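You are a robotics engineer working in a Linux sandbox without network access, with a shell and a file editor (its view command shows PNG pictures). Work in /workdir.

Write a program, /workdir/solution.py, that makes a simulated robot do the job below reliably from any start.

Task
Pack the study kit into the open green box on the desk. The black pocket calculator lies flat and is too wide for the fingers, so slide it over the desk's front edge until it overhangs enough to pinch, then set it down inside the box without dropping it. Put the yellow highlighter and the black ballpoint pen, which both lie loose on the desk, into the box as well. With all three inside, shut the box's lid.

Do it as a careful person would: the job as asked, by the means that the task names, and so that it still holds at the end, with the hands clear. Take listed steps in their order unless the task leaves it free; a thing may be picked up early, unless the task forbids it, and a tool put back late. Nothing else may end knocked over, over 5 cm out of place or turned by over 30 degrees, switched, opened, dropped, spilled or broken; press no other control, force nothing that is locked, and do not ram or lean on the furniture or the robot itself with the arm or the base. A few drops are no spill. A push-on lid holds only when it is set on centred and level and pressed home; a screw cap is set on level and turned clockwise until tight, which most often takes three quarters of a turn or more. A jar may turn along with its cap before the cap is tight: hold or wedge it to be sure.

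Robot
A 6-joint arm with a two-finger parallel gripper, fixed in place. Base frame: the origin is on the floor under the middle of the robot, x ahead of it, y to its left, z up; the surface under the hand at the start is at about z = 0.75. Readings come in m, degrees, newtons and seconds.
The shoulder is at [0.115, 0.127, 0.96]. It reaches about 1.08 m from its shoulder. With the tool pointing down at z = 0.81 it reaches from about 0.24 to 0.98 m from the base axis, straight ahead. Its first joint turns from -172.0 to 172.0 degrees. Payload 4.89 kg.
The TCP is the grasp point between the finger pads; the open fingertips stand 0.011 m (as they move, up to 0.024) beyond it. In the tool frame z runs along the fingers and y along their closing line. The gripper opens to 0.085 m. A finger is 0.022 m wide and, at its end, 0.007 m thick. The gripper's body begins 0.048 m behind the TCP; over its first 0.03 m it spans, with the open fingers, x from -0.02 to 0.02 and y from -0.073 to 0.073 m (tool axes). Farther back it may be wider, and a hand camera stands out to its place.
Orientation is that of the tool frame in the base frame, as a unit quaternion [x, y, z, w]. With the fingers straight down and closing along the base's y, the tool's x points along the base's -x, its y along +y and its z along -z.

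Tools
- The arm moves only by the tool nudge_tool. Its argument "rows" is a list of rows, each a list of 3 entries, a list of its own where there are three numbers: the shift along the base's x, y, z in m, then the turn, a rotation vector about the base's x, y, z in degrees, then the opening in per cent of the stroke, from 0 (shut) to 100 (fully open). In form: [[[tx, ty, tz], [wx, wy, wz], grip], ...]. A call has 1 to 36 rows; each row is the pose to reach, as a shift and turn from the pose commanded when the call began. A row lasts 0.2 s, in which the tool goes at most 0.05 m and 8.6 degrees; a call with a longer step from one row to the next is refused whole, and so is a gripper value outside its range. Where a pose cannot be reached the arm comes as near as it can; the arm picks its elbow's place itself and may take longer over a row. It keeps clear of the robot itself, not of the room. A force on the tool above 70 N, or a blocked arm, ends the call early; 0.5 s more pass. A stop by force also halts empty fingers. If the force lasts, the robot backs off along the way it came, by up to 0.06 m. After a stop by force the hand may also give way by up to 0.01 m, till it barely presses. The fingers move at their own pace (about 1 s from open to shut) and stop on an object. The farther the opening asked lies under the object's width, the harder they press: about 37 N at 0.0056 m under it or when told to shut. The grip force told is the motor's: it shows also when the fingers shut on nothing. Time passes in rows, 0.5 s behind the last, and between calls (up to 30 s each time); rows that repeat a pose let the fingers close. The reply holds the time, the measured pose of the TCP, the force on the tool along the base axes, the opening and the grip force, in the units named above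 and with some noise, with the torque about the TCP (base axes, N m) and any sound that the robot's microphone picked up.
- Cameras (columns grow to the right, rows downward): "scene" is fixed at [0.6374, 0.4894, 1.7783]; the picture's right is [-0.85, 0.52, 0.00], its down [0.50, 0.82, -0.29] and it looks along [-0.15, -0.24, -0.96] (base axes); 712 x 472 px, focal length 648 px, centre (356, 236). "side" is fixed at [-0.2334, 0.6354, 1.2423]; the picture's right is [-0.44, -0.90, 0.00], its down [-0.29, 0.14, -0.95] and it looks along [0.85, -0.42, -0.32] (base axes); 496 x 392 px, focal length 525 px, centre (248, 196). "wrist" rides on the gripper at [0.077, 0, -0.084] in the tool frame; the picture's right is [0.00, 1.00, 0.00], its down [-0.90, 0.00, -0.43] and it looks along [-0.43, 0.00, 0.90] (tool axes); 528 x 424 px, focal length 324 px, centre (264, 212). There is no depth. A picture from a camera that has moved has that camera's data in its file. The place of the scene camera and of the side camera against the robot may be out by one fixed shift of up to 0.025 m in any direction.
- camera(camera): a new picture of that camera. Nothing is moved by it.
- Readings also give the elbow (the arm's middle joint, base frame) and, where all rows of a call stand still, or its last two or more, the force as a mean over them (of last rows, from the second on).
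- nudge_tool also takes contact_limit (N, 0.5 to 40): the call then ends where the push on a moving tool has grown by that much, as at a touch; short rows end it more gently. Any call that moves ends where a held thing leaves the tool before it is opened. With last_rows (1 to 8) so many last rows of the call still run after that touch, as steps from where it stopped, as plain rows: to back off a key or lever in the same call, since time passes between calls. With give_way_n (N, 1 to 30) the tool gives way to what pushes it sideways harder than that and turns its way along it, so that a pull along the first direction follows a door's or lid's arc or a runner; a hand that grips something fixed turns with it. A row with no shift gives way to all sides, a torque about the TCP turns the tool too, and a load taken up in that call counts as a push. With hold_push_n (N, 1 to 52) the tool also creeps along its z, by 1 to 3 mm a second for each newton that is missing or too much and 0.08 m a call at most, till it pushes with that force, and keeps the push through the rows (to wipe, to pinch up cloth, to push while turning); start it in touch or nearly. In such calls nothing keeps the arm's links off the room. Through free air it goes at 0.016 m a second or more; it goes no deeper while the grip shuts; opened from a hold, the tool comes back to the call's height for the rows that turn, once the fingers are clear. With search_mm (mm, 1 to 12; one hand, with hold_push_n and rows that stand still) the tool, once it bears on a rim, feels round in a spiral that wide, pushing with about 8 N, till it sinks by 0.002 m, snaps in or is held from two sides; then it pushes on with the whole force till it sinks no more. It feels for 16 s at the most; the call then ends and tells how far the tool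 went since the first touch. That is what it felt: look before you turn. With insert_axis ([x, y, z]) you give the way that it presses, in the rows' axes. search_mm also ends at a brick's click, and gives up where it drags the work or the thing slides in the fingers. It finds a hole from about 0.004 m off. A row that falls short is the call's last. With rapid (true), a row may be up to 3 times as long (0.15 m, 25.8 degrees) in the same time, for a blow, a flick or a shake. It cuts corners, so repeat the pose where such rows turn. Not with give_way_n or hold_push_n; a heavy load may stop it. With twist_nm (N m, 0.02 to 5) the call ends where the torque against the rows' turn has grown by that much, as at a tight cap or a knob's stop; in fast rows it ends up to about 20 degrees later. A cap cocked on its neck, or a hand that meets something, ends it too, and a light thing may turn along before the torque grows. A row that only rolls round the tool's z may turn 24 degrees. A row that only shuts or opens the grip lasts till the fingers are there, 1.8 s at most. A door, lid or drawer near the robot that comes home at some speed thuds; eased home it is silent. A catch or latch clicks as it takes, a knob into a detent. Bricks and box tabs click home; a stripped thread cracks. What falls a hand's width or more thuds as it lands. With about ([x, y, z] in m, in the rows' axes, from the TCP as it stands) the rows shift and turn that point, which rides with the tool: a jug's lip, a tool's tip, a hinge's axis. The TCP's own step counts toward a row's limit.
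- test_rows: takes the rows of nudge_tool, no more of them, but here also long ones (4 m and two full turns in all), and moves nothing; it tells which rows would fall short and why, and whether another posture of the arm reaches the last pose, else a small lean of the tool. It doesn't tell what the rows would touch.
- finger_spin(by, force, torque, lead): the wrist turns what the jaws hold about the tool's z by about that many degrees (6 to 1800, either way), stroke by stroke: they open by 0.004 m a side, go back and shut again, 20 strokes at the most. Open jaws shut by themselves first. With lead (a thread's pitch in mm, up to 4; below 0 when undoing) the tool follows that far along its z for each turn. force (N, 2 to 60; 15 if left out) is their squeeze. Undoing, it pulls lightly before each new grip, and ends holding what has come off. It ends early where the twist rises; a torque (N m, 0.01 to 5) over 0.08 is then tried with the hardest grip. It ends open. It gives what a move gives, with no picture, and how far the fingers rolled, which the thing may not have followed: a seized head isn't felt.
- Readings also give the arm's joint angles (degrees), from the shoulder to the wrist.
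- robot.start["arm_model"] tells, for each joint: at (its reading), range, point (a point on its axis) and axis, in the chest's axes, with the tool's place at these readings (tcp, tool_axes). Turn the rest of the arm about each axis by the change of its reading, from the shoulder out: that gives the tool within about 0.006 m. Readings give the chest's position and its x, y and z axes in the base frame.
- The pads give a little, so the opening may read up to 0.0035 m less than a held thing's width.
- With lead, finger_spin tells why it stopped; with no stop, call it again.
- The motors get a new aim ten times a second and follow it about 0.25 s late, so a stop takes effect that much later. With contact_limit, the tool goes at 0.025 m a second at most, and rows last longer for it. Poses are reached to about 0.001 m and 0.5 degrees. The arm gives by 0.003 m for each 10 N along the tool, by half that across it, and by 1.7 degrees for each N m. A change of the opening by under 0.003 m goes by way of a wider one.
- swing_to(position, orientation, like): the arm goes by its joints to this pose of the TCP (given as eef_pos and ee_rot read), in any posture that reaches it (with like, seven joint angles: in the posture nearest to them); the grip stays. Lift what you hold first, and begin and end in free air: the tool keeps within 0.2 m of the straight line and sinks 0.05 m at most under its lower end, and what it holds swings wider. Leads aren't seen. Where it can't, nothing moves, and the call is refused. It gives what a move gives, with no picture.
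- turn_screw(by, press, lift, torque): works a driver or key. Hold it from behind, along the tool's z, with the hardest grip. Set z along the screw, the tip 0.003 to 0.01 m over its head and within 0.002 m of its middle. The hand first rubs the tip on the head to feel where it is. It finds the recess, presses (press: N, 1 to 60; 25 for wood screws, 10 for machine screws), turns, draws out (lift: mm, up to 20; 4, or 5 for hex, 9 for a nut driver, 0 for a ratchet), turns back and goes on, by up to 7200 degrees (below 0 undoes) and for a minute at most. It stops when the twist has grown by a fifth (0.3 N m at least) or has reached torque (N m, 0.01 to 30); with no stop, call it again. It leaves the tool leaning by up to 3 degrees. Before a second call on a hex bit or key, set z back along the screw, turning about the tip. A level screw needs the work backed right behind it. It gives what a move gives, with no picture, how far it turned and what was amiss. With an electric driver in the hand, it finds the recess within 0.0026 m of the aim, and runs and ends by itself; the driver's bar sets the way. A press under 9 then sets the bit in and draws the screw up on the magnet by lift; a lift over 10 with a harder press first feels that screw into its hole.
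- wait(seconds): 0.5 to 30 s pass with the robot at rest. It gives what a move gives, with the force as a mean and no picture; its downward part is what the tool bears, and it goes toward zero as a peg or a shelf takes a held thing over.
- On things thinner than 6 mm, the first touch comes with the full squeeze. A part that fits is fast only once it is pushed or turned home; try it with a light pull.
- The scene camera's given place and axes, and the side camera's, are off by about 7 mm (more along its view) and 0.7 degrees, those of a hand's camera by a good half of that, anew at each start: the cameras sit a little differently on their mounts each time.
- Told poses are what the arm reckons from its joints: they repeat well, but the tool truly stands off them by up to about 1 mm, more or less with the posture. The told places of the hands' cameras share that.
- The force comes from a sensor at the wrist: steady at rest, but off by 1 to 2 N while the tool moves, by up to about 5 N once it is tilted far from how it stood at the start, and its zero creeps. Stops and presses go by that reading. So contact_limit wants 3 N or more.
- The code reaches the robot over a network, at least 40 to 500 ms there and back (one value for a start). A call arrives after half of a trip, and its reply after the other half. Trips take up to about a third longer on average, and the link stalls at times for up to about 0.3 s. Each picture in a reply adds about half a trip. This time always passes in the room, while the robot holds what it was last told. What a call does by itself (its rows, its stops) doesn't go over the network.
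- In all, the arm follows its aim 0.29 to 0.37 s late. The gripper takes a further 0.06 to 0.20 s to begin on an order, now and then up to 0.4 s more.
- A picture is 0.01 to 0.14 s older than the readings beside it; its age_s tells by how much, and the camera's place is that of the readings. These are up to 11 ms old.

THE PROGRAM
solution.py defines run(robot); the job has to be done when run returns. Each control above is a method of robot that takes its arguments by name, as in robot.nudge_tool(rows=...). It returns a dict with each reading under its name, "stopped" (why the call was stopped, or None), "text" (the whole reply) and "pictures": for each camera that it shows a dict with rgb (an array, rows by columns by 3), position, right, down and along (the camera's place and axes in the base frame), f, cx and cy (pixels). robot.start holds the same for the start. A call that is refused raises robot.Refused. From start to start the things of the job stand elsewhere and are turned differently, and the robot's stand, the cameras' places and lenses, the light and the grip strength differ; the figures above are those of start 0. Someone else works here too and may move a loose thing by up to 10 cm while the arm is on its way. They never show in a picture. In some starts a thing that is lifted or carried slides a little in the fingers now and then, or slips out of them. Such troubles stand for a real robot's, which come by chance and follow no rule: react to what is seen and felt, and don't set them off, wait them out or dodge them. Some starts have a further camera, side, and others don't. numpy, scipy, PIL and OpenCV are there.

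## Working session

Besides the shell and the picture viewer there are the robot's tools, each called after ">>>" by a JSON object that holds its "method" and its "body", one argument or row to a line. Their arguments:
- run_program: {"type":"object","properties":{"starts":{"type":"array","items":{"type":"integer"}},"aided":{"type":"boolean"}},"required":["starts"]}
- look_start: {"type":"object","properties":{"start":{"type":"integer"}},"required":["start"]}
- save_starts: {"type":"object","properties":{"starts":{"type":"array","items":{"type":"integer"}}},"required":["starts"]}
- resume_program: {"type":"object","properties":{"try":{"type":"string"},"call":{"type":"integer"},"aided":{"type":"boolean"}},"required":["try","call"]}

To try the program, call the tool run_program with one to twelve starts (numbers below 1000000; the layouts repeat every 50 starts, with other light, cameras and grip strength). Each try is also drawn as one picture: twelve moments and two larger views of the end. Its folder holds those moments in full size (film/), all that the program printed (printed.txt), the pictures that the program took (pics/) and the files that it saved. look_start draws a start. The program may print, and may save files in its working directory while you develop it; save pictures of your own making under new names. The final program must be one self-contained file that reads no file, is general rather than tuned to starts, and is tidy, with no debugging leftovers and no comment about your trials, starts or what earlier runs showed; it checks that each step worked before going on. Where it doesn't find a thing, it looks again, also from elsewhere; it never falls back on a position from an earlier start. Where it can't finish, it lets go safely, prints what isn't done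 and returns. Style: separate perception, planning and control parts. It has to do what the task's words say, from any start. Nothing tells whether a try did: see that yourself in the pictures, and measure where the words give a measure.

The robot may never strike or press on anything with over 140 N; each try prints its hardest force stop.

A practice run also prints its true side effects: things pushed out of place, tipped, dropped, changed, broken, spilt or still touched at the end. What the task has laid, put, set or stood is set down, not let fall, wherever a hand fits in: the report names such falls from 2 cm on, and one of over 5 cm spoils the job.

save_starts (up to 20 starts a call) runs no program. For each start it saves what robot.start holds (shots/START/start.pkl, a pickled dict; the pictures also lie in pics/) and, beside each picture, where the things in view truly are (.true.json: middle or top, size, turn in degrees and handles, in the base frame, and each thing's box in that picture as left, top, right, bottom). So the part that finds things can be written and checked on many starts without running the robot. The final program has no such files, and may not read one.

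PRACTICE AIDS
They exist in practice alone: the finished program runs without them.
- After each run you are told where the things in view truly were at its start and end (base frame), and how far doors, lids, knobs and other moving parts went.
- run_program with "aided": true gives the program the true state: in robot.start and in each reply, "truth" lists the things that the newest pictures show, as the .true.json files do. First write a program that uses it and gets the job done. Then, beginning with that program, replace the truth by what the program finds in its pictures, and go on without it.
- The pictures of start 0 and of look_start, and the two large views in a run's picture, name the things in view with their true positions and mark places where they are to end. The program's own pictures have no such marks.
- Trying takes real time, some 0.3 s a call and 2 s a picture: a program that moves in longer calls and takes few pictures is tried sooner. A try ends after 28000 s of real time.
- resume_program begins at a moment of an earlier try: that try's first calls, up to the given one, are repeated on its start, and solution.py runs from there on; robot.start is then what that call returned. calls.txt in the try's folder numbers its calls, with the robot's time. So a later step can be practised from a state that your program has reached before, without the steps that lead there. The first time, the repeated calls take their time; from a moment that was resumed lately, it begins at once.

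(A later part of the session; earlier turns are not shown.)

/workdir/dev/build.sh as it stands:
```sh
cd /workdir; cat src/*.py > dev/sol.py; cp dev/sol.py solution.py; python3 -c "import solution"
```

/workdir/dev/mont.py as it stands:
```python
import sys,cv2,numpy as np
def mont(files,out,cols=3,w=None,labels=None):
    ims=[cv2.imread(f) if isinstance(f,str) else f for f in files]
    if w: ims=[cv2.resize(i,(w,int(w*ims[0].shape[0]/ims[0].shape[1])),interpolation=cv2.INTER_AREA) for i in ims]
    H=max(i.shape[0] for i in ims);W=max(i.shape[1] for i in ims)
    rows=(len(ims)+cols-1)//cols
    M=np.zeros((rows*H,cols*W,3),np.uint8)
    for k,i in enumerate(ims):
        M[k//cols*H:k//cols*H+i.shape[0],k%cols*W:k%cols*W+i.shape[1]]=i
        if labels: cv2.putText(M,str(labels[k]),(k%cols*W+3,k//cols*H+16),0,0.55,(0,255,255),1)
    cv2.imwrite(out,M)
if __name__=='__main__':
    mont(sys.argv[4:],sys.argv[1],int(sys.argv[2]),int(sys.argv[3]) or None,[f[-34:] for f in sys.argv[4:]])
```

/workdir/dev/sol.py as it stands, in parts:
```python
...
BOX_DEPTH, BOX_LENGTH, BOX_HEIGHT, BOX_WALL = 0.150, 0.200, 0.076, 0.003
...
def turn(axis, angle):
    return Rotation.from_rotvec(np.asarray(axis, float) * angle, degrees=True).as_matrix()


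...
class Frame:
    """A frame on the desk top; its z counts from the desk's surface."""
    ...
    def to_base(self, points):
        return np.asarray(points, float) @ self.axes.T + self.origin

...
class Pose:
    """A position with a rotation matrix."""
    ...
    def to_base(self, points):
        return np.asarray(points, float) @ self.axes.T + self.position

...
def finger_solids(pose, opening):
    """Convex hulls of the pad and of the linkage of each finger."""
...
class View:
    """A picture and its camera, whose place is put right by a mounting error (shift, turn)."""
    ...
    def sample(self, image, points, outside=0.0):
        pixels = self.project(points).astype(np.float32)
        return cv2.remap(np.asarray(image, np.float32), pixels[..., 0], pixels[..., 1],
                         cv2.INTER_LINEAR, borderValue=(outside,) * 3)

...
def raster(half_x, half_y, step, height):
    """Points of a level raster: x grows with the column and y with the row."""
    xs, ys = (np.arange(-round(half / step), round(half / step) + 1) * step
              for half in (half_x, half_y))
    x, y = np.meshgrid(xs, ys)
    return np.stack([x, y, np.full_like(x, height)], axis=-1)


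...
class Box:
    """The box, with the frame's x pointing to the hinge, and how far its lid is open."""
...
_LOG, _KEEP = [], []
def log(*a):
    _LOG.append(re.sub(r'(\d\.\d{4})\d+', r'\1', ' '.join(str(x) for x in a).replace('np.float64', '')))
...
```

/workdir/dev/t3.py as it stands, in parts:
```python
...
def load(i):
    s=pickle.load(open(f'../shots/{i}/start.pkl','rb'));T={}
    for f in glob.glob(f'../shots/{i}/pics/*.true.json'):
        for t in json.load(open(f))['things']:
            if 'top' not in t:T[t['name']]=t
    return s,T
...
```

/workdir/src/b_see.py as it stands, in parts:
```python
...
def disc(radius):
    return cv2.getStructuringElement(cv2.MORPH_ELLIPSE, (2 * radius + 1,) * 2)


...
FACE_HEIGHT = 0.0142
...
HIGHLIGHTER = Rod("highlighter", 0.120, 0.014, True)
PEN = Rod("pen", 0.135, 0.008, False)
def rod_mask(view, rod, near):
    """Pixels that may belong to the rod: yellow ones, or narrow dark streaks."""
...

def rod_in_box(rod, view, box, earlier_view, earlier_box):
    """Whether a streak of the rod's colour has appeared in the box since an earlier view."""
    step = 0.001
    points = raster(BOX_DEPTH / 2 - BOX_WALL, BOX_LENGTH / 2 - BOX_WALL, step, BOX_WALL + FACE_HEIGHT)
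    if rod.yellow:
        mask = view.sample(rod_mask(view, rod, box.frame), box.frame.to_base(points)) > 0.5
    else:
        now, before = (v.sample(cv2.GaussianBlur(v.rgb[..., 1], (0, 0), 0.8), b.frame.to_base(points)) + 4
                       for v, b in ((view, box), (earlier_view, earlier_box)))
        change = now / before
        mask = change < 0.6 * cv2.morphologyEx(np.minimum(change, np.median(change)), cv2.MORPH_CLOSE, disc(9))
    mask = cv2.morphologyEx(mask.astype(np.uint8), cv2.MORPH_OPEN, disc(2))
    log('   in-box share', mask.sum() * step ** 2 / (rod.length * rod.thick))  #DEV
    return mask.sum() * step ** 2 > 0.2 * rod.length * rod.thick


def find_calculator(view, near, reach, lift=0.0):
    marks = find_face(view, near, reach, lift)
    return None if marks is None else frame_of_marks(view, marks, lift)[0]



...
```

>>> {"method": "run_program", "body": {
  "starts": [7,8,9,10,11,12,13,14,15,16,17,19],
  "aided": true
}}

```text
start 7: the program ran to its end; ended at 293 s after 114 calls; force stops 0; side effects: none; picture: runs/009_start7/film.png
truly, at the start (base frame, m): calculator middle [0.584, 0.266, 0.756], turned -154.0 degrees; keepsake box top [0.605, 0.503, 0.753], turned 180.0 degrees; highlighter middle [0.645, 0.103, 0.757], turned -90.0 degrees; keepsake box middle [0.605, 0.503, 0.788], turned -90.0 degrees; ballpoint pen middle [0.652, -0.047, 0.754], turned -90.0 degrees; keepsake box lid middle [0.706, 0.503, 0.896], turned to 105.0 degrees (shut 0.0, open 105.0)
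truly, at the end (base frame, m): calculator middle [0.633, 0.504, 0.76], turned -179.0 degrees; highlighter middle [0.64, 0.5, 0.773], turned 0.0 degrees; keepsake box middle [0.606, 0.503, 0.788], turned -90.0 degrees; ballpoint pen middle [0.611, 0.501, 0.77], turned 1.0 degrees; keepsake box lid middle [0.606, 0.503, 0.833], turned to -0.0 degrees (shut 0.0, open 105.0); lid middle [0.766, 0.705, 0.923], turned -90.0 degrees; water bottle middle [0.766, 0.705, 0.839], turned -90.0 degrees; enter key middle [0.842, 0.582, 0.774], slid to -0.0 (shut 0.0, open 0.003); laptop middle [0.861, 0.308, 0.821], turned -90.0 degrees; flask middle [0.768, 0.795, 0.841], turned -90.0 degrees; laptop stand middle [0.855, 0.308, 0.797], turned -90.0 degrees; laptop lid middle [0.982, 0.308, 0.991], turned to 114.0 degrees (shut 0.0, open 114.0)
truly, parts that move: keepsake box lid turns from 0 (shut) to 105 (open) degrees: 105 at the start, -0 to 105 on the way, -0 at the end; bear charm turns from 0 (shut) to 70 (open) degrees: -0 at the start, -0 to -0 on the way, -0 at the end; laptop lid turns from 0 (shut) to 114 (open) degrees: 114 at the start, 114 to 114 on the way, 114 at the end; laptop power button slides from 0 (shut) to 2 (open) mm: -0 at the start, -0 to -0 on the way, -0 at the end; enter key slides from 0 (shut) to 3 (open) mm: -0 at the start, -0 to -0 on the way, -0 at the end; left mouse button slides from 0 (shut) to 1 (open) mm: -0 at the start, -0 to -0 on the way, -0 at the end; space key slides from 0 (shut) to 3 (open) mm: -0 at the start, -0 to -0 on the way, -0 at the end; desk drawer slides from 0 (shut) to 320 (open) mm: 0 at the start, 0 to 0 on the way, 0 at the end
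The calculator, the highlighter and the pen are in the box, and its lid is shut.

start 8: the program ran to its end; ended at 268 s after 113 calls; force stops 0; side effects: none; picture: runs/009_start8/film.png
truly, at the start (base frame, m): calculator middle [0.544, 0.215, 0.756], turned -103.0 degrees; keepsake box top [0.555, 0.453, 0.753], turned 180.0 degrees; highlighter middle [0.595, 0.053, 0.757], turned -90.0 degrees; keepsake box middle [0.555, 0.453, 0.788], turned -90.0 degrees; ballpoint pen middle [0.603, -0.097, 0.754], turned -90.0 degrees; keepsake box lid middle [0.656, 0.453, 0.896], turned to 105.0 degrees (shut 0.0, open 105.0)
truly, at the end (base frame, m): calculator middle [0.582, 0.455, 0.76], turned 179.0 degrees; highlighter middle [0.589, 0.448, 0.773], turned 0.0 degrees; keepsake box middle [0.557, 0.453, 0.788], turned -90.0 degrees; ballpoint pen middle [0.561, 0.452, 0.77], turned 1.0 degrees; keepsake box lid middle [0.557, 0.453, 0.833], turned to -0.0 degrees (shut 0.0, open 105.0); lid middle [0.716, 0.655, 0.923], turned -90.0 degrees; lamp head middle [0.81, 0.596, 1.206], turned to 0.0 degrees (shut 0.0, open 60.0); water bottle middle [0.716, 0.655, 0.839], turned -90.0 degrees; lid middle [0.718, 0.745, 0.92], turned -90.0 degrees; enter key middle [0.792, 0.532, 0.774], slid to -0.0 (shut 0.0, open 0.003); snack pouch middle [0.558, 0.837, 1.128], turned 0.0 degrees; laptop middle [0.81, 0.258, 0.821], turned -90.0 degrees; flask middle [0.718, 0.745, 0.841], turned -90.0 degrees; laptop stand middle [0.805, 0.258, 0.797], turned -90.0 degrees; laptop lid middle [0.932, 0.258, 0.991], turned to 114.0 degrees (shut 0.0, open 114.0)
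truly, parts that move: keepsake box lid turns from 0 (shut) to 105 (open) degrees: 105 at the start, -0 to 105 on the way, -0 at the end; lamp head turns from 0 (shut) to 60 (open) degrees: 0 at the start, 0 to 0 on the way, 0 at the end; laptop lid turns from 0 (shut) to 114 (open) degrees: 114 at the start, 114 to 114 on the way, 114 at the end; laptop power button slides from 0 (shut) to 2 (open) mm: -0 at the start, -0 to -0 on the way, -0 at the end; enter key slides from 0 (shut) to 3 (open) mm: -0 at the start, -0 to -0 on the way, -0 at the end; left mouse button slides from 0 (shut) to 1 (open) mm: -0 at the start, -0 to -0 on the way, -0 at the end; lamp button slides from 0 (shut) to 2 (open) mm: -0 at the start, -0 to -0 on the way, -0 at the end; desk drawer slides from 0 (shut) to 320 (open) mm: 0 at the start, 0 to 0 on the way, 0 at the end
The calculator, the highlighter and the pen are in the box, and its lid is shut.

start 9: the program ran to its end; ended at 269 s after 114 calls; force stops 0; side effects: none; picture: runs/009_start9/film.png
truly, at the start (base frame, m): calculator middle [0.592, 0.192, 0.756], turned 113.0 degrees; keepsake box top [0.594, 0.47, 0.753], turned -177.0 degrees; highlighter middle [0.645, 0.053, 0.757], turned -90.0 degrees; keepsake box middle [0.594, 0.47, 0.788], turned -87.0 degrees; ballpoint pen middle [0.653, -0.097, 0.754], turned -90.0 degrees; keepsake box lid middle [0.695, 0.476, 0.896], turned to 105.0 degrees (shut 0.0, open 105.0)
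truly, at the end (base frame, m): calculator middle [0.621, 0.471, 0.76], turned -177.0 degrees; highlighter middle [0.629, 0.468, 0.773], turned 3.0 degrees; keepsake box middle [0.595, 0.47, 0.788], turned -87.0 degrees; ballpoint pen middle [0.599, 0.469, 0.77], turned 3.0 degrees; keepsake box lid middle [0.595, 0.47, 0.833], turned to -0.0 degrees (shut 0.0, open 105.0); lid middle [0.766, 0.655, 0.923], turned -90.0 degrees; lamp head middle [0.86, 0.596, 1.206], turned to 0.0 degrees (shut 0.0, open 60.0); water bottle middle [0.766, 0.655, 0.839], turned -90.0 degrees; lid middle [0.768, 0.745, 0.92], turned -90.0 degrees; snack pouch middle [0.608, 0.837, 1.128], turned 0.0 degrees; enter key middle [0.842, 0.532, 0.774], slid to -0.0 (shut 0.0, open 0.003); flask middle [0.768, 0.745, 0.841], turned -90.0 degrees; laptop middle [0.86, 0.258, 0.821], turned -90.0 degrees; laptop stand middle [0.855, 0.258, 0.797], turned -90.0 degrees; short pen pot middle [0.815, 0.855, 1.113], turned -90.0 degrees
truly, parts that move: keepsake box lid turns from 0 (shut) to 105 (open) degrees: 105 at the start, -0 to 105 on the way, -0 at the end; lamp head turns from 0 (shut) to 60 (open) degrees: 0 at the start, 0 to 0 on the way, 0 at the end; laptop lid turns from 0 (shut) to 114 (open) degrees: 114 at the start, 114 to 114 on the way, 114 at the end; laptop power button slides from 0 (shut) to 2 (open) mm: -0 at the start, -0 to -0 on the way, -0 at the end; left mouse button slides from 0 (shut) to 1 (open) mm: -0 at the start, -0 to -0 on the way, -0 at the end; enter key slides from 0 (shut) to 3 (open) mm: -0 at the start, -0 to -0 on the way, -0 at the end; lamp button slides from 0 (shut) to 2 (open) mm: -0 at the start, -0 to -0 on the way, -0 at the end; desk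 drawer slides from 0 (shut) to 320 (open) mm: 0 at the start, 0 to 0 on the way, 0 at the end
The calculator, the highlighter and the pen are in the box, and its lid is shut.

start 10: the program ran to its end; ended at 251 s after 113 calls; force stops 0; side effects: none; picture: runs/009_start10/film.png
truly, at the start (base frame, m): calculator middle [0.586, 0.171, 0.756], turned -10.0 degrees; keepsake box top [0.605, 0.403, 0.753], turned 180.0 degrees; highlighter middle [0.645, 0.003, 0.757], turned -90.0 degrees; keepsake box middle [0.605, 0.403, 0.788], turned -90.0 degrees; ballpoint pen middle [0.653, -0.147, 0.754], turned -90.0 degrees; keepsake box lid middle [0.706, 0.403, 0.896], turned to 105.0 degrees (shut 0.0, open 105.0); fan rotor middle [0.524, -0.422, 0.838], turned to -0.0 degrees (shut 0.0, open 360.0); desk fan middle [0.527, -0.422, 0.809], turned -90.0 degrees
truly, at the end (base frame, m): calculator middle [0.633, 0.403, 0.76], turned 1.0 degrees; highlighter middle [0.639, 0.401, 0.773], turned 0.0 degrees; keepsake box middle [0.608, 0.403, 0.788], turned -90.0 degrees; ballpoint pen middle [0.611, 0.402, 0.77], turned 0.0 degrees; keepsake box lid middle [0.608, 0.403, 0.833], turned to -0.0 degrees (shut 0.0, open 105.0); lid middle [0.766, 0.605, 0.923], turned -90.0 degrees; lamp head middle [0.86, 0.546, 1.206], turned to 0.0 degrees (shut 0.0, open 60.0); water bottle middle [0.766, 0.605, 0.839], turned -90.0 degrees; lid middle [0.768, 0.695, 0.92], turned -90.0 degrees; enter key middle [0.842, 0.482, 0.774], slid to -0.0 (shut 0.0, open 0.003); laptop middle [0.86, 0.208, 0.821], turned -90.0 degrees; flask middle [0.768, 0.695, 0.841], turned -90.0 degrees; laptop stand middle [0.855, 0.208, 0.797], turned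 -90.0 degrees; laptop lid middle [0.982, 0.208, 0.991], turned to 114.0 degrees (shut 0.0, open 114.0)
truly, parts that move: keepsake box lid turns from 0 (shut) to 105 (open) degrees: 105 at the start, -0 to 105 on the way, -0 at the end; fan rotor turns from 0 (shut) to 360 (open) degrees: -0 at the start, -0 to -0 on the way, -0 at the end; lamp head turns from 0 (shut) to 60 (open) degrees: 0 at the start, 0 to 0 on the way, 0 at the end; laptop lid turns from 0 (shut) to 114 (open) degrees: 114 at the start, 114 to 114 on the way, 114 at the end; laptop power button slides from 0 (shut) to 2 (open) mm: -0 at the start, -0 to -0 on the way, -0 at the end; enter key slides from 0 (shut) to 3 (open) mm: -0 at the start, -0 to -0 on the way, -0 at the end; left mouse button slides from 0 (shut) to 1 (open) mm: -0 at the start, -0 to -0 on the way, -0 at the end; lamp button slides from 0 (shut) to 2 (open) mm: -0 at the start, -0 to -0 on the way, -0 at the end
The calculator, the highlighter and the pen are in the box, and its lid is shut.

start 11: the program ran to its end; ended at 308 s after 113 calls; force stops 0; side effects: none; picture: runs/009_start11/film.png
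truly, at the start (base frame, m): calculator middle [0.567, 0.186, 0.756], turned 111.0 degrees; keepsake box top [0.605, 0.453, 0.753], turned 180.0 degrees; highlighter middle [0.645, 0.053, 0.757], turned -90.0 degrees; keepsake box middle [0.605, 0.453, 0.788], turned -90.0 degrees; ballpoint pen middle [0.653, -0.097, 0.754], turned -90.0 degrees; keepsake box lid middle [0.706, 0.453, 0.896], turned to 105.0 degrees (shut 0.0, open 105.0)
truly, at the end (base frame, m): keepsake box middle [0.607, 0.453, 0.788], turned -90.0 degrees; ballpoint pen middle [0.611, 0.452, 0.77], turned 0.0 degrees; keepsake box lid middle [0.607, 0.453, 0.833], turned to -0.0 degrees (shut 0.0, open 105.0); lid middle [0.766, 0.655, 0.923], turned -90.0 degrees; lamp head middle [0.86, 0.596, 1.206], turned to 0.0 degrees (shut 0.0, open 60.0); water bottle middle [0.766, 0.655, 0.839], turned -90.0 degrees; lid middle [0.768, 0.745, 0.92], turned -90.0 degrees; enter key middle [0.842, 0.532, 0.774], slid to -0.0 (shut 0.0, open 0.003); snack pouch middle [0.608, 0.837, 1.128], turned 0.0 degrees; glue bottle middle [0.52, 0.835, 1.108], turned 0.0 degrees; laptop middle [0.86, 0.258, 0.821], turned -90.0 degrees; flask middle [0.768, 0.745, 0.841], turned -90.0 degrees; laptop stand middle [0.855, 0.258, 0.797], turned -90.0 degrees; laptop lid middle [0.982, 0.258, 0.991], turned to 114.0 degrees (shut 0.0, open 114.0); marker middle [0.678, 0.888, 1.056], turned 0.0 degrees
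truly, parts that move: keepsake box lid turns from 0 (shut) to 105 (open) degrees: 105 at the start, -0 to 105 on the way, -0 at the end; lamp head turns from 0 (shut) to 60 (open) degrees: 0 at the start, 0 to 0 on the way, 0 at the end; laptop lid turns from 0 (shut) to 114 (open) degrees: 114 at the start, 114 to 114 on the way, 114 at the end; laptop power button slides from 0 (shut) to 2 (open) mm: -0 at the start, -0 to -0 on the way, -0 at the end; enter key slides from 0 (shut) to 3 (open) mm: -0 at the start, -0 to -0 on the way, -0 at the end; left mouse button slides from 0 (shut) to 1 (open) mm: -0 at the start, -0 to -0 on the way, -0 at the end; lamp button slides from 0 (shut) to 2 (open) mm: -0 at the start, -0 to -0 on the way, -0 at the end; desk drawer slides from 0 (shut) to 320 (open) mm: 0 at the start, 0 to 0 on the way, 0 at the end
The calculator, the highlighter and the pen are in the box, and its lid is shut.

start 12: the program ran to its end; ended at 278 s after 115 calls; force stops 0; side effects: none; picture: runs/009_start12/film.png
truly, at the start (base frame, m): calculator middle [0.607, 0.276, 0.756], turned 35.0 degrees; keepsake box top [0.655, 0.503, 0.753], turned 180.0 degrees; highlighter middle [0.695, 0.103, 0.757], turned -90.0 degrees; keepsake box middle [0.655, 0.503, 0.788], turned -90.0 degrees; ballpoint pen middle [0.702, -0.047, 0.754], turned -90.0 degrees; keepsake box lid middle [0.756, 0.503, 0.896], turned to 105.0 degrees (shut 0.0, open 105.0); fan rotor middle [0.574, -0.322, 0.838], turned to -0.0 degrees (shut 0.0, open 360.0); desk fan middle [0.577, -0.322, 0.809], turned -90.0 degrees
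truly, at the end (base frame, m): calculator middle [0.683, 0.502, 0.76], turned 1.0 degrees; highlighter middle [0.69, 0.499, 0.773], turned 0.0 degrees; keepsake box middle [0.658, 0.503, 0.788], turned -90.0 degrees; ballpoint pen middle [0.662, 0.501, 0.77], turned 0.0 degrees; keepsake box lid middle [0.658, 0.503, 0.833], turned to -0.0 degrees (shut 0.0, open 105.0); lid middle [0.816, 0.705, 0.923], turned -90.0 degrees; lamp head middle [0.91, 0.645, 1.206], turned to 0.0 degrees (shut 0.0, open 60.0); water bottle middle [0.816, 0.705, 0.839], turned -90.0 degrees; lid middle [0.818, 0.795, 0.92], turned -90.0 degrees; enter key middle [0.892, 0.582, 0.774], slid to -0.0 (shut 0.0, open 0.003); laptop middle [0.911, 0.308, 0.821], turned -90.0 degrees; flask middle [0.818, 0.795, 0.841], turned -90.0 degrees; laptop stand middle [0.905, 0.308, 0.797], turned -90.0 degrees; laptop lid middle [1.032, 0.308, 0.991], turned to 114.0 degrees (shut 0.0, open 114.0)
truly, parts that move: keepsake box lid turns from 0 (shut) to 105 (open) degrees: 105 at the start, -0 to 105 on the way, -0 at the end; fan rotor turns from 0 (shut) to 360 (open) degrees: -0 at the start, -0 to -0 on the way, -0 at the end; lamp head turns from 0 (shut) to 60 (open) degrees: 0 at the start, 0 to 0 on the way, 0 at the end; laptop lid turns from 0 (shut) to 114 (open) degrees: 114 at the start, 114 to 114 on the way, 114 at the end; enter key slides from 0 (shut) to 3 (open) mm: -0 at the start, -0 to -0 on the way, -0 at the end; laptop power button slides from 0 (shut) to 2 (open) mm: -0 at the start, -0 to -0 on the way, -0 at the end; left mouse button slides from 0 (shut) to 1 (open) mm: -0 at the start, -0 to -0 on the way, -0 at the end; lamp button slides from 0 (shut) to 2 (open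) mm: -0 at the start, -0 to -0 on the way, -0 at the end
The calculator, the highlighter and the pen are in the box, and its lid is shut.

start 13: the program ran to its end; ended at 277 s after 115 calls; force stops 0; side effects: none; picture: runs/009_start13/film.png
truly, at the start (base frame, m): calculator middle [0.621, 0.27, 0.756], turned -169.0 degrees; keepsake box top [0.655, 0.503, 0.753], turned 180.0 degrees; highlighter middle [0.695, 0.103, 0.757], turned -90.0 degrees; keepsake box middle [0.655, 0.503, 0.788], turned -90.0 degrees; ballpoint pen middle [0.702, -0.047, 0.754], turned -90.0 degrees; keepsake box lid middle [0.756, 0.503, 0.896], turned to 105.0 degrees (shut 0.0, open 105.0)
truly, at the end (base frame, m): keepsake box middle [0.657, 0.503, 0.788], turned -90.0 degrees; ballpoint pen middle [0.662, 0.5, 0.77], turned 0.0 degrees; keepsake box lid middle [0.657, 0.503, 0.833], turned to -0.0 degrees (shut 0.0, open 105.0); lamp head middle [0.91, 0.645, 1.206], turned to 0.0 degrees (shut 0.0, open 60.0); water bottle middle [0.816, 0.705, 0.839], turned -90.0 degrees; lid middle [0.818, 0.795, 0.92], turned -90.0 degrees; enter key middle [0.892, 0.582, 0.774], slid to -0.0 (shut 0.0, open 0.003); snack pouch middle [0.658, 0.887, 1.128], turned 0.0 degrees; glue bottle middle [0.57, 0.885, 1.108], turned 0.0 degrees; laptop middle [0.911, 0.308, 0.821], turned -90.0 degrees; flask middle [0.818, 0.795, 0.841], turned -90.0 degrees; laptop stand middle [0.905, 0.308, 0.797], turned -90.0 degrees; laptop lid middle [1.032, 0.308, 0.991], turned to 114.0 degrees (shut 0.0, open 114.0)
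truly, parts that move: keepsake box lid turns from 0 (shut) to 105 (open) degrees: 105 at the start, -0 to 105 on the way, -0 at the end; lamp head turns from 0 (shut) to 60 (open) degrees: 0 at the start, 0 to 0 on the way, 0 at the end; laptop lid turns from 0 (shut) to 114 (open) degrees: 114 at the start, 114 to 114 on the way, 114 at the end; laptop power button slides from 0 (shut) to 2 (open) mm: -0 at the start, -0 to -0 on the way, -0 at the end; enter key slides from 0 (shut) to 3 (open) mm: -0 at the start, -0 to -0 on the way, -0 at the end; left mouse button slides from 0 (shut) to 1 (open) mm: -0 at the start, -0 to -0 on the way, -0 at the end; space key slides from 0 (shut) to 3 (open) mm: -0 at the start, -0 to -0 on the way, -0 at the end; desk drawer slides from 0 (shut) to 320 (open) mm: 0 at the start, 0 to 0 on the way, 0 at the end
The calculator, the highlighter and the pen are in the box, and its lid is shut.

start 14: the program ran to its end; ended at 260 s after 114 calls; force stops 0; side effects: none; picture: runs/009_start14/film.png
truly, at the start (base frame, m): calculator middle [0.631, 0.193, 0.756], turned -47.0 degrees; keepsake box top [0.655, 0.453, 0.753], turned 180.0 degrees; highlighter middle [0.695, 0.053, 0.757], turned -90.0 degrees; keepsake box middle [0.655, 0.453, 0.788], turned -90.0 degrees; ballpoint pen middle [0.702, -0.097, 0.754], turned -90.0 degrees; keepsake box lid middle [0.756, 0.453, 0.896], turned to 105.0 degrees (shut 0.0, open 105.0)
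truly, at the end (base frame, m): keepsake box middle [0.656, 0.453, 0.788], turned -90.0 degrees; ballpoint pen middle [0.661, 0.45, 0.77], turned 0.0 degrees; keepsake box lid middle [0.656, 0.453, 0.833], turned to -0.0 degrees (shut 0.0, open 105.0); lid middle [0.816, 0.655, 0.923], turned -90.0 degrees; lamp head middle [0.91, 0.595, 1.206], turned to 0.0 degrees (shut 0.0, open 60.0); water bottle middle [0.816, 0.655, 0.839], turned -90.0 degrees; lid middle [0.818, 0.745, 0.92], turned -90.0 degrees; enter key middle [0.892, 0.532, 0.774], slid to -0.0 (shut 0.0, open 0.003); laptop middle [0.911, 0.258, 0.821], turned -90.0 degrees; flask middle [0.818, 0.745, 0.841], turned -90.0 degrees; laptop stand middle [0.905, 0.258, 0.797], turned -90.0 degrees; laptop lid middle [1.032, 0.258, 0.991], turned to 114.0 degrees (shut 0.0, open 114.0)
truly, parts that move: keepsake box lid turns from 0 (shut) to 105 (open) degrees: 105 at the start, -0 to 105 on the way, -0 at the end; lamp head turns from 0 (shut) to 60 (open) degrees: 0 at the start, 0 to 0 on the way, 0 at the end; laptop lid turns from 0 (shut) to 114 (open) degrees: 114 at the start, 114 to 114 on the way, 114 at the end; laptop power button slides from 0 (shut) to 2 (open) mm: -0 at the start, -0 to -0 on the way, -0 at the end; enter key slides from 0 (shut) to 3 (open) mm: -0 at the start, -0 to -0 on the way, -0 at the end; left mouse button slides from 0 (shut) to 1 (open) mm: -0 at the start, -0 to -0 on the way, -0 at the end; space key slides from 0 (shut) to 3 (open) mm: -0 at the start, -0 to -0 on the way, -0 at the end; desk drawer slides from 0 (shut) to 320 (open) mm: 0 at the start, 0 to 0 on the way, 0 at the end
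The calculator, the highlighter and the pen are in the box, and its lid is shut.

start 15: the program ran to its end; ended at 321 s after 120 calls; force stops 0; side effects: none; picture: runs/009_start15/film.png
truly, at the start (base frame, m): calculator middle [0.564, 0.213, 0.756], turned -158.0 degrees; keepsake box top [0.605, 0.453, 0.753], turned 180.0 degrees; highlighter middle [0.645, 0.053, 0.757], turned -90.0 degrees; keepsake box middle [0.605, 0.453, 0.788], turned -90.0 degrees; ballpoint pen middle [0.653, -0.097, 0.754], turned -90.0 degrees; keepsake box lid middle [0.706, 0.453, 0.896], turned to 105.0 degrees (shut 0.0, open 105.0)
truly, at the end (base frame, m): keepsake box middle [0.608, 0.453, 0.788], turned -90.0 degrees; ballpoint pen middle [0.612, 0.45, 0.77], turned 1.0 degrees; keepsake box lid middle [0.608, 0.453, 0.833], turned to -0.0 degrees (shut 0.0, open 105.0); lid middle [0.766, 0.655, 0.923], turned -90.0 degrees; lamp head middle [0.86, 0.596, 1.206], turned to 0.0 degrees (shut 0.0, open 60.0); water bottle middle [0.766, 0.655, 0.839], turned -90.0 degrees; lid middle [0.768, 0.745, 0.92], turned -90.0 degrees; enter key middle [0.842, 0.532, 0.774], slid to -0.0 (shut 0.0, open 0.003); snack pouch middle [0.608, 0.837, 1.128], turned 0.0 degrees; glue bottle middle [0.52, 0.835, 1.108], turned 0.0 degrees; laptop middle [0.86, 0.258, 0.821], turned -90.0 degrees; flask middle [0.768, 0.745, 0.841], turned -90.0 degrees; laptop stand middle [0.855, 0.258, 0.797], turned -90.0 degrees; laptop lid middle [0.982, 0.258, 0.991], turned to 114.0 degrees (shut 0.0, open 114.0)
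truly, parts that move: keepsake box lid turns from 0 (shut) to 105 (open) degrees: 105 at the start, -0 to 105 on the way, -0 at the end; lamp head turns from 0 (shut) to 60 (open) degrees: 0 at the start, 0 to 0 on the way, 0 at the end; laptop lid turns from 0 (shut) to 114 (open) degrees: 114 at the start, 114 to 114 on the way, 114 at the end; laptop power button slides from 0 (shut) to 2 (open) mm: -0 at the start, -0 to -0 on the way, -0 at the end; enter key slides from 0 (shut) to 3 (open) mm: -0 at the start, -0 to -0 on the way, -0 at the end; left mouse button slides from 0 (shut) to 1 (open) mm: -0 at the start, -0 to -0 on the way, -0 at the end; lamp button slides from 0 (shut) to 2 (open) mm: -0 at the start, -0 to -0 on the way, -0 at the end; desk drawer slides from 0 (shut) to 320 (open) mm: 0 at the start, 0 to 0 on the way, 0 at the end
The calculator, the highlighter and the pen are in the box, and its lid is shut.

start 16: the program ran to its end; ended at 294 s after 120 calls; force stops 0; side effects: none; picture: runs/009_start16/film.png
truly, at the start (base frame, m): calculator middle [0.576, 0.218, 0.756], turned -154.0 degrees; keepsake box top [0.605, 0.453, 0.753], turned 180.0 degrees; highlighter middle [0.645, 0.053, 0.757], turned -90.0 degrees; keepsake box middle [0.605, 0.453, 0.788], turned -90.0 degrees; ballpoint pen middle [0.652, -0.097, 0.754], turned -90.0 degrees; keepsake box lid middle [0.706, 0.453, 0.896], turned to 105.0 degrees (shut 0.0, open 105.0)
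truly, at the end (base frame, m): calculator middle [0.634, 0.455, 0.76], turned -179.0 degrees; highlighter middle [0.638, 0.449, 0.773], turned 1.0 degrees; keepsake box middle [0.606, 0.453, 0.788], turned -90.0 degrees; ballpoint pen middle [0.61, 0.451, 0.77], turned 0.0 degrees; keepsake box lid middle [0.606, 0.453, 0.833], turned to -0.0 degrees (shut 0.0, open 105.0); lid middle [0.766, 0.655, 0.923], turned -90.0 degrees; lamp head middle [0.86, 0.595, 1.206], turned to 0.0 degrees (shut 0.0, open 60.0); water bottle middle [0.766, 0.655, 0.839], turned -90.0 degrees; lid middle [0.768, 0.745, 0.92], turned -90.0 degrees; enter key middle [0.842, 0.532, 0.774], slid to -0.0 (shut 0.0, open 0.003); laptop middle [0.86, 0.258, 0.821], turned -90.0 degrees; flask middle [0.768, 0.745, 0.841], turned -90.0 degrees; laptop stand middle [0.855, 0.258, 0.797], turned -90.0 degrees; laptop lid middle [0.982, 0.258, 0.991], turned to 114.0 degrees (shut 0.0, open 114.0)
truly, parts that move: keepsake box lid turns from 0 (shut) to 105 (open) degrees: 105 at the start, -0 to 105 on the way, -0 at the end; lamp head turns from 0 (shut) to 60 (open) degrees: 0 at the start, 0 to 0 on the way, 0 at the end; laptop lid turns from 0 (shut) to 114 (open) degrees: 114 at the start, 114 to 114 on the way, 114 at the end; laptop power button slides from 0 (shut) to 2 (open) mm: -0 at the start, -0 to -0 on the way, -0 at the end; enter key slides from 0 (shut) to 3 (open) mm: -0 at the start, -0 to -0 on the way, -0 at the end; left mouse button slides from 0 (shut) to 1 (open) mm: -0 at the start, -0 to -0 on the way, -0 at the end; lamp button slides from 0 (shut) to 2 (open) mm: -0 at the start, -0 to -0 on the way, -0 at the end; desk drawer slides from 0 (shut) to 320 (open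) mm: 0 at the start, 0 to 0 on the way, 0 at the end
The calculator, the highlighter and the pen are in the box, and its lid is shut.

start 17: the program ran to its end; ended at 262 s after 113 calls; force stops 0; side effects: none; picture: runs/009_start17/film.png
truly, at the start (base frame, m): calculator middle [0.592, 0.17, 0.756], turned -21.0 degrees; keepsake box top [0.59, 0.383, 0.753], turned 177.0 degrees; highlighter middle [0.645, 0.003, 0.757], turned -90.0 degrees; keepsake box middle [0.59, 0.383, 0.788], turned -93.0 degrees; ballpoint pen middle [0.652, -0.147, 0.754], turned -90.0 degrees; keepsake box lid middle [0.691, 0.378, 0.896], turned to 105.0 degrees (shut 0.0, open 105.0)
truly, at the end (base frame, m): calculator middle [0.618, 0.381, 0.76], turned -3.0 degrees; highlighter middle [0.625, 0.378, 0.773], turned -3.0 degrees; keepsake box middle [0.593, 0.383, 0.788], turned -93.0 degrees; ballpoint pen middle [0.597, 0.381, 0.77], turned -3.0 degrees; keepsake box lid middle [0.593, 0.383, 0.833], turned to -0.0 degrees (shut 0.0, open 105.0); lid middle [0.766, 0.605, 0.923], turned -90.0 degrees; lamp head middle [0.86, 0.545, 1.206], turned to 0.0 degrees (shut 0.0, open 60.0); water bottle middle [0.766, 0.605, 0.839], turned -90.0 degrees; lid middle [0.768, 0.695, 0.92], turned -90.0 degrees; enter key middle [0.842, 0.482, 0.774], slid to -0.0 (shut 0.0, open 0.003); laptop middle [0.86, 0.208, 0.821], turned -90.0 degrees; snack pouch middle [0.608, 0.787, 1.128], turned 0.0 degrees; flask middle [0.768, 0.695, 0.841], turned -90.0 degrees; laptop stand middle [0.855, 0.208, 0.797], turned -90.0 degrees; laptop lid middle [0.982, 0.208, 0.991], turned to 114.0 degrees (shut 0.0, open 114.0)
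truly, parts that move: keepsake box lid turns from 0 (shut) to 105 (open) degrees: 105 at the start, -0 to 105 on the way, -0 at the end; lamp head turns from 0 (shut) to 60 (open) degrees: 0 at the start, 0 to 0 on the way, 0 at the end; laptop lid turns from 0 (shut) to 114 (open) degrees: 114 at the start, 114 to 114 on the way, 114 at the end; laptop power button slides from 0 (shut) to 2 (open) mm: -0 at the start, -0 to -0 on the way, -0 at the end; enter key slides from 0 (shut) to 3 (open) mm: -0 at the start, -0 to -0 on the way, -0 at the end; left mouse button slides from 0 (shut) to 1 (open) mm: -0 at the start, -0 to -0 on the way, -0 at the end; lamp button slides from 0 (shut) to 2 (open) mm: -0 at the start, -0 to -0 on the way, -0 at the end; desk drawer slides from 0 (shut) to 320 (open) mm: 0 at the start, 0 to 0 on the way, 0 at the end
The calculator, the highlighter and the pen are in the box, and its lid is shut.

start 19: the program ran to its end; ended at 295 s after 119 calls; force stops 0; side effects: none; picture: runs/009_start19/film.png
truly, at the start (base frame, m): calculator middle [0.625, 0.203, 0.756], turned -90.0 degrees; keepsake box top [0.647, 0.383, 0.753], turned -172.0 degrees; highlighter middle [0.695, 0.053, 0.757], turned -90.0 degrees; keepsake box middle [0.647, 0.383, 0.788], turned -82.0 degrees; ballpoint pen middle [0.703, -0.097, 0.754], turned -90.0 degrees; keepsake box lid middle [0.747, 0.398, 0.896], turned to 105.0 degrees (shut 0.0, open 105.0); laptop power button middle [0.999, 0.108, 0.861], slid to -0.0 (shut 0.0, open 0.002)
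truly, at the end (base frame, m): calculator middle [0.674, 0.387, 0.76], turned 10.0 degrees; highlighter middle [0.681, 0.385, 0.773], turned 10.0 degrees; keepsake box middle [0.65, 0.384, 0.788], turned -82.0 degrees; ballpoint pen middle [0.654, 0.381, 0.77], turned 8.0 degrees; keepsake box lid middle [0.65, 0.384, 0.833], turned to -0.0 degrees (shut 0.0, open 105.0); lid middle [0.816, 0.655, 0.923], turned -90.0 degrees; lamp head middle [0.91, 0.596, 1.206], turned to 0.0 degrees (shut 0.0, open 60.0); laptop middle [0.91, 0.258, 0.821], turned -90.0 degrees; water bottle middle [0.816, 0.655, 0.839], turned -90.0 degrees; laptop stand middle [0.905, 0.258, 0.797], turned -90.0 degrees; enter key middle [0.892, 0.532, 0.774], slid to -0.0 (shut 0.0, open 0.003); laptop lid middle [1.032, 0.258, 0.991], turned to 114.0 degrees (shut 0.0, open 114.0); lid middle [0.818, 0.745, 0.92], turned -90.0 degrees
truly, parts that move: keepsake box lid turns from 0 (shut) to 105 (open) degrees: 105 at the start, -0 to 105 on the way, -0 at the end; laptop power button slides from 0 (shut) to 2 (open) mm: -0 at the start, -0 to -0 on the way, -0 at the end; lamp head turns from 0 (shut) to 60 (open) degrees: 0 at the start, 0 to 0 on the way, 0 at the end; laptop lid turns from 0 (shut) to 114 (open) degrees: 114 at the start, 114 to 114 on the way, 114 at the end; enter key slides from 0 (shut) to 3 (open) mm: -0 at the start, -0 to -0 on the way, -0 at the end; left mouse button slides from 0 (shut) to 1 (open) mm: -0 at the start, -0 to -0 on the way, -0 at the end; space key slides from 0 (shut) to 3 (open) mm: -0 at the start, -0 to -0 on the way, -0 at the end; lamp button slides from 0 (shut) to 2 (open) mm: -0 at the start, -0 to -0 on the way, -0 at the end
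The calculator, the highlighter and the pen are in the box, and its lid is shut.
```

```bash
cd /workdir; python3 dev/rep.py 009; cat > dev/moves.py <<'E'
import sys,re,glob,os
import numpy as np
for d in sorted(sum([glob.glob('/workdir/runs/'+a+'*') for a in sys.argv[1:]],[]),key=lambda s:(s.split('_start')[0],int(s.split('_start')[1]))):
    last={};t=0;out=[];low=False
    for l in open(d+'/log.txt'):
        m=re.match(r'\s+t ([\d.]+) \d+ (\[.*?\])',l)
        if m:
            t=float(m[1]); tcp=np.array(eval(m[2]))
            for k in last:
                if np.linalg.norm(tcp-last[k][0])<(0.06 if k!='ke box' else 0.09): last[k][3]=True
        if 'truth' in l:
            for n,c,y in re.findall(r'(ulator|ighter|ke box|nt pen) (\[.*?\]) (\S+)',l):
                c=np.array(eval(c))
                if n in last and np.linalg.norm(c-last[n][0])>0.008 and not last[n][3]: out.append(f'{n} t{last[n][2]:.0f}-{t:.0f} {last[n][0]}/{last[n][1]}->{c}/{y}')
                last[n]=[c,y,t,np.linalg.norm(tcp-c)<0.06 if t else False]
    print(os.path.basename(d),'; '.join(out))
E
python3 dev/moves.py 007 009
```

```text
009_start7 t=292 locs 3 mis 0.23; lean 0.0/12.0; early 0.0024; rod 0.0195 -16.0; sh 1.17; rod 0.0170 0.0; sh 1.11; thud@278
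009_start8 t=268 locs 3 mis 0.17; lean 0.0/0.0; early 0.0020; rod 0.0188 -16.0; sh 1.04; rod 0.0171 0.0; sh 0.67; thud@255
009_start9 t=268 locs 3 mis 0.24; lean 0.0/12.0; early 0.0005; rod 0.0187 -16.0; sh 1.10; rod 0.0170 0.0; sh 0.95; thud@255
009_start10 t=251 locs 3 mis 0.13; lean 0.0/0.0; early 0.0018; rod 0.0190 -16.0; sh 0.95; rod 0.0170 0.0; sh 0.61; thud@238
009_start11 t=307 locs 3 mis 0.21; lean 0.0/12.0; early 0.0018; rod 0.0186 -16.0; sh 1.05; rod 0.0171 0.0; sh 0.46; thud@292
009_start12 t=278 locs 3 mis 0.23; lean 0.0/24.0; early 0.0006; rod 0.0197 -16.0; sh 1.09; rod 0.0171 0.0; sh 0.61; thud@264
009_start13 t=277 locs 3 mis 0.23; lean 0.0/24.0; early 0.0001; rod 0.0187 -16.0; sh 1.07; rod 0.0178 0.0; sh 1.09; thud@263
009_start14 t=260 locs 3 mis 0.14; lean 0.0/12.0; early -0.0001; rod 0.0190 -16.0; sh 0.88; rod 0.0170 0.0; sh 0.29; thud@247
009_start15 t=320 locs 4 mis 0.23; lean 0.0/12.0; early 0.0016; rod 0.0189 -16.0; sh 1.11; rod 0.0170 0.0; sh 0.43; thud@305
009_start16 t=293 locs 4 mis 0.22; lean 0.0/12.0; early 0.0014; rod 0.0186 -16.0; sh 1.07; rod 0.0183 0.0; sh 0.64; thud@280
009_start17 t=262 locs 3 mis 0.11; lean 0.0/0.0; early 0.0015; rod 0.0193 -16.0; sh 1.01; rod 0.0164 0.0; sh 0.35; thud@249
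009_start19 t=294 locs 4 mis 0.19; lean 0.0/0.0; early 0.0015; rod 0.0189 -16.0; sh 0.94; rod 0.0170 0.0; sh 0.37; thud@281
007_start1 
007_start2 ulator t40-46 [0.538 0.212 0.756]/-2.0->[0.591 0.189 0.756]/0.0
007_start3 
007_start4 
007_start5 
007_start6 
009_start7 
009_start8 
009_start9 
009_start10 
009_start11 
009_start12 
009_start13 
009_start14 
009_start15 ulator t43-50 [0.564 0.213 0.756]/-158.0->[0.564 0.142 0.756]/-157.0
009_start16 ulator t40-46 [0.576 0.218 0.756]/-154.0->[0.66  0.17  0.756]/-155.0
009_start17 
009_start19 ulator t40-48 [0.625 0.203 0.756]/-90.0->[0.61  0.152 0.756]/-90.0
```

```bash
cd /workdir && cat > dev/t8.py <<'E'
import sys,pickle,re,glob; sys.path.insert(0,'/workdir/dev')
import sol; from sol import *
from mont import mont
def views(d):
    out=[]
    for k in pickle.load(open(d+'/views.pkl','rb')):
        r=k['reading']; pose=Pose(np.array(r['eef_pos']),Rotation.from_quat(r['ee_rot']).as_matrix())
        v=View(k['picture'],np.zeros(6) if k['mounting'] is None else k['mounting'],finger_solids(pose,r['grip_width'])); v.pose=pose; v.reading=r
        out.append(v)
    return out
def boxviews(d):
    V=views(d); L=open(d+'/log.txt').read().split('\n'); out=[]
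    for a,b in zip(L,L[1:]):
        if b.startswith('box Box'):
            n=[float(x) for x in re.findall(r'\((-?[\d.e-]+)\)',b)]
            out.append((V[int(a.split()[1])],Box(Frame(*n[:3]),n[3])))
    return out
def g(im): return (255*np.clip(im/255.,0,1)**0.6).astype('uint8')[...,::-1].copy()
if __name__=='__main__':
    ims=[]
    for s in (14,17,19,7):
        B=boxviews(f'/workdir/runs/009_start{s}')
        pts=raster(0.072,0.097,0.0005,0.017)
        a,b=[v.sample(v.rgb,bx.frame.to_base(pts)) for v,bx in B[2:4]]
        ch=(cv2.GaussianBlur(b[...,1],(0,0),2)+4)/(cv2.GaussianBlur(a[...,1],(0,0),2)+4)
        ims+=[g(a),g(b),np.dstack([np.clip(ch*160,0,255).astype('uint8')]*3)]
    mont(ims,'/workdir/dev/m1.png',6)
E
python3 dev/t8.py
```

```text
(no output)
```

View /workdir/dev/m1.png

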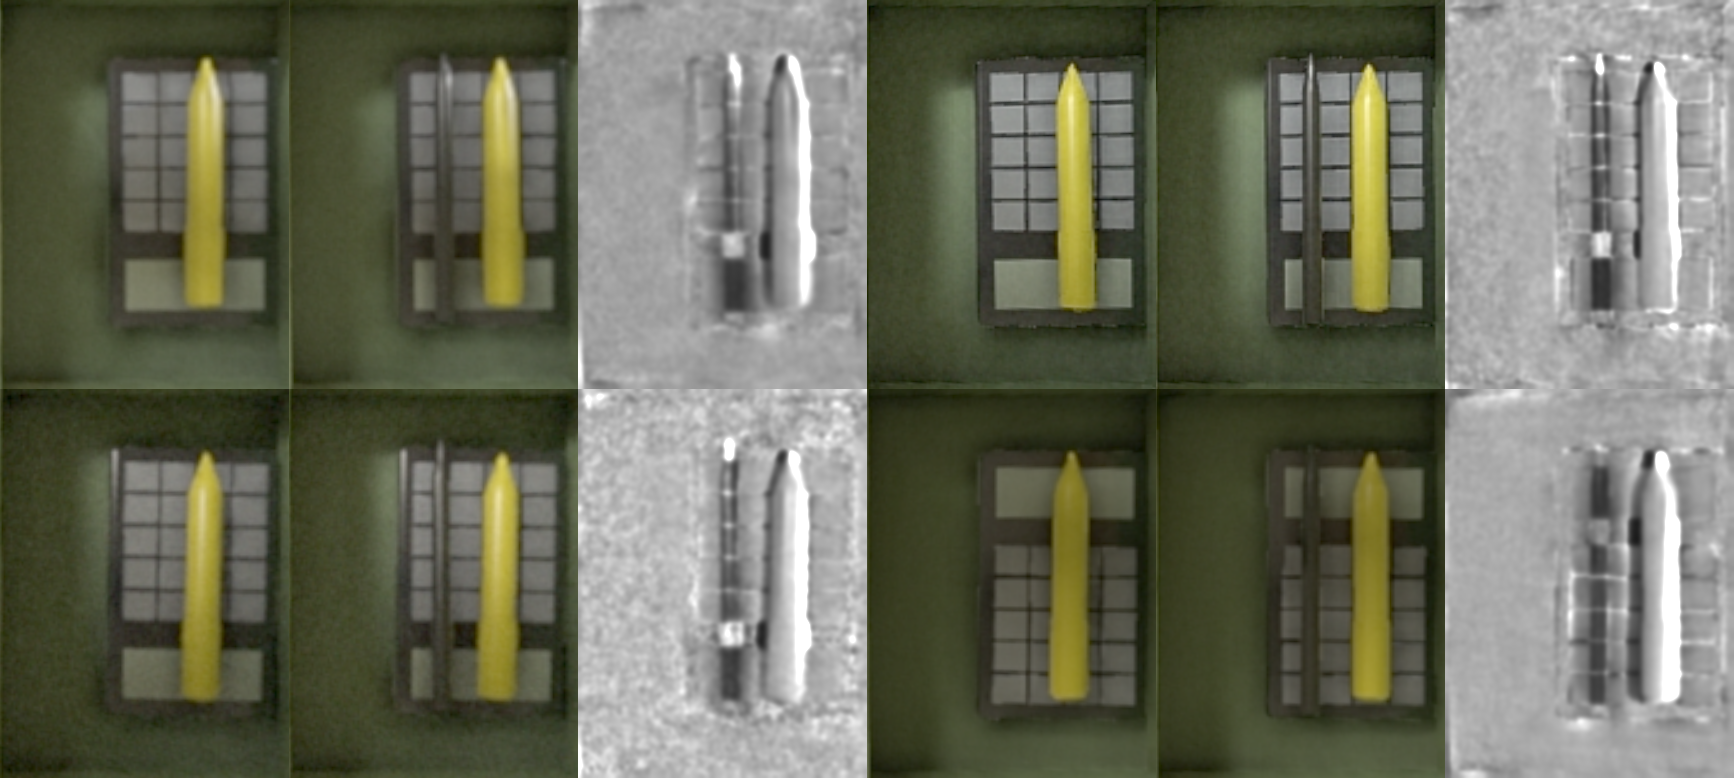

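```bash
cd /workdir && python3 - <<'E'
p='src/b_see.py'; s=open(p).read()
i=s.index('def rod_in_box('); j=s.index('def find_calculator(')
s=s[:i]+'''def rod_in_box(rod, view, box, earlier_view, earlier_box):
    """Whether the box shows a yellow streak or, for the dark pen, one that is new since an earlier view."""
    step = 0.001
    points = raster(BOX_DEPTH / 2 - BOX_WALL, BOX_LENGTH / 2 - BOX_WALL, step, BOX_WALL + FACE_HEIGHT)
    mask = view.sample(rod_mask(view, HIGHLIGHTER, box.frame), box.frame.to_base(points))
    if not rod.yellow:
        now, before = (cv2.GaussianBlur(v.sample(v.rgb, b.frame.to_base(points)), (0, 0), 1.3) + 4
                       for v, b in ((view, box), (earlier_view, earlier_box)))
        change = np.log(now / before)
        change = abs(change - np.median(change, axis=(0, 1))).max(axis=-1)
        mask = ((change > 0.2) & (cv2.dilate(mask, disc(4)) < 0.5)).astype(np.float32)
    offsets = raster(0.05, 0.05, step, 0.0)
    bars = [(abs(offsets @ turn(Z, yaw)) < (0.05, 0.003, 1.0)).all(axis=-1) for yaw in range(0, 180, 3)]
    share = max(cv2.filter2D(mask, -1, bar / bar.sum(), borderType=cv2.BORDER_CONSTANT).max() for bar in bars)
    log('   in-box share', share)  #DEV
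    return share > 0.45


'''+s[j:]
open(p,'w').write(s)
E
sh dev/build.sh; cat > dev/t9.py <<'E'
from t8 import *
import time
for d in sorted(glob.glob('/workdir/runs/00[679]_*')):
    B=boxviews(d); r=[]; t=time.time()
    for rod,a,b in ((PEN,3,2),(PEN,2,1),(PEN,4,3),(HIGHLIGHTER,2,1),(HIGHLIGHTER,1,0)):
        rod_in_box(rod,*B[a],*B[b]); r.append(sol._LOG[-1].split()[-1][:4])
    print(d[-11:],r,round((time.time()-t)/5,2))
E
cd dev && python3 t9.py
```

```text
/006_start0 ['0.99', '0.42', '1.0', '1.0', '0.0'] 0.27
/007_start1 ['0.95', '0.87', '0.40', '0.99', '0.0'] 0.25
/007_start2 ['0.96', '0.92', '0.53', '0.99', '0.00'] 0.21
/007_start3 ['0.97', '0.84', '0.33', '0.99', '0.0'] 0.22
/007_start4 ['0.96', '0.83', '0.52', '1.0', '0.0'] 0.22
/007_start5 ['0.97', '0.95', '0.01', '0.98', '0.0'] 0.22
/007_start6 ['0.99', '0.83', '0.44', '0.99', '0.0'] 0.23
009_start10 ['0.96', '0.85', '0.41', '0.99', '0.0'] 0.26
009_start11 ['0.99', '0.89', '0.49', '0.99', '0.00'] 0.25
009_start12 ['0.97', '0.84', '0.49', '1.0', '0.0'] 0.23
009_start13 ['0.98', '0.81', '0.44', '1.0', '0.0'] 0.22
009_start14 ['0.95', '0.88', '0.25', '0.94', '0.0'] 0.23
009_start15 ['1.0', '0.86', '0.27', '0.99', '0.0'] 0.23
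009_start16 ['1.0', '0.64', '0.06', '0.99', '0.0'] 0.23
009_start17 ['0.97', '0.75', '0.27', '0.99', '0.0'] 0.22
009_start19 ['0.97', '0.86', '0.35', '0.98', '0.0'] 0.2
/009_start7 ['1.0', '0.81', '0.49', '1.0', '0.0'] 0.2
/009_start8 ['0.98', '0.85', '0.59', '0.99', '0.0'] 0.17
/009_start9 ['0.98', '0.89', '0.37', '0.99', '0.0'] 0.16
```

```bash
cd /workdir && python3 - <<'E'
p='src/b_see.py'; s=open(p).read()
s=s.replace('''        now, before = (cv2.GaussianBlur(v.sample(v.rgb, b.frame.to_base(points)), (0, 0), 1.3) + 4
                       for v, b in ((view, box), (earlier_view, earlier_box)))
        change = np.log(now / before)
        change = abs(change - np.median(change, axis=(0, 1))).max(axis=-1)
        mask = ((change > 0.2) & (cv2.dilate(mask, disc(4)) < 0.5)).astype(np.float32)
''','''        now, before = (np.log(cv2.GaussianBlur(v.sample(v.rgb, b.frame.to_base(points)), (0, 0), 1.0) + 6)
                       for v, b in ((view, box), (earlier_view, earlier_box)))
        now -= np.median(now - before, axis=(0, 1))
        change = np.maximum(now - cv2.dilate(before, disc(1)), cv2.erode(before, disc(1)) - now).max(axis=-1)
        mask = ((change > 0.12) & (cv2.dilate(mask, disc(6)) < 0.5)).astype(np.float32)
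''')
open(p,'w').write(s)
E
sh dev/build.sh; cd dev && python3 t9.py
```

```text
/006_start0 ['0.96', '0.38', '1.0', '1.0', '0.0'] 0.23
/007_start1 ['0.94', '0.78', '0.55', '0.99', '0.0'] 0.19
/007_start2 ['0.91', '0.86', '0.55', '0.99', '0.00'] 0.19
/007_start3 ['0.92', '0.75', '0.24', '0.99', '0.0'] 0.21
/007_start4 ['0.90', '0.72', '0.40', '1.0', '0.0'] 0.23
/007_start5 ['0.91', '0.98', '0.01', '0.98', '0.0'] 0.21
/007_start6 ['0.97', '0.76', '0.42', '0.99', '0.0'] 0.19
009_start10 ['0.92', '0.90', '0.32', '0.99', '0.0'] 0.18
009_start11 ['0.94', '0.83', '0.43', '0.99', '0.00'] 0.19
009_start12 ['0.94', '0.87', '0.50', '1.0', '0.0'] 0.22
009_start13 ['0.96', '0.77', '0.47', '1.0', '0.0'] 0.22
009_start14 ['0.92', '0.84', '0.28', '0.94', '0.0'] 0.17
009_start15 ['0.98', '0.77', '0.30', '0.99', '0.0'] 0.16
009_start16 ['0.98', '0.48', '0.07', '0.99', '0.0'] 0.16
009_start17 ['0.93', '0.57', '0.24', '0.99', '0.0'] 0.19
009_start19 ['0.95', '0.82', '0.35', '0.98', '0.0'] 0.19
/009_start7 ['1.0', '0.67', '0.45', '1.0', '0.0'] 0.18
/009_start8 ['0.96', '0.82', '0.46', '0.99', '0.0'] 0.19
/009_start9 ['0.94', '0.86', '0.36', '0.99', '0.0'] 0.22
```

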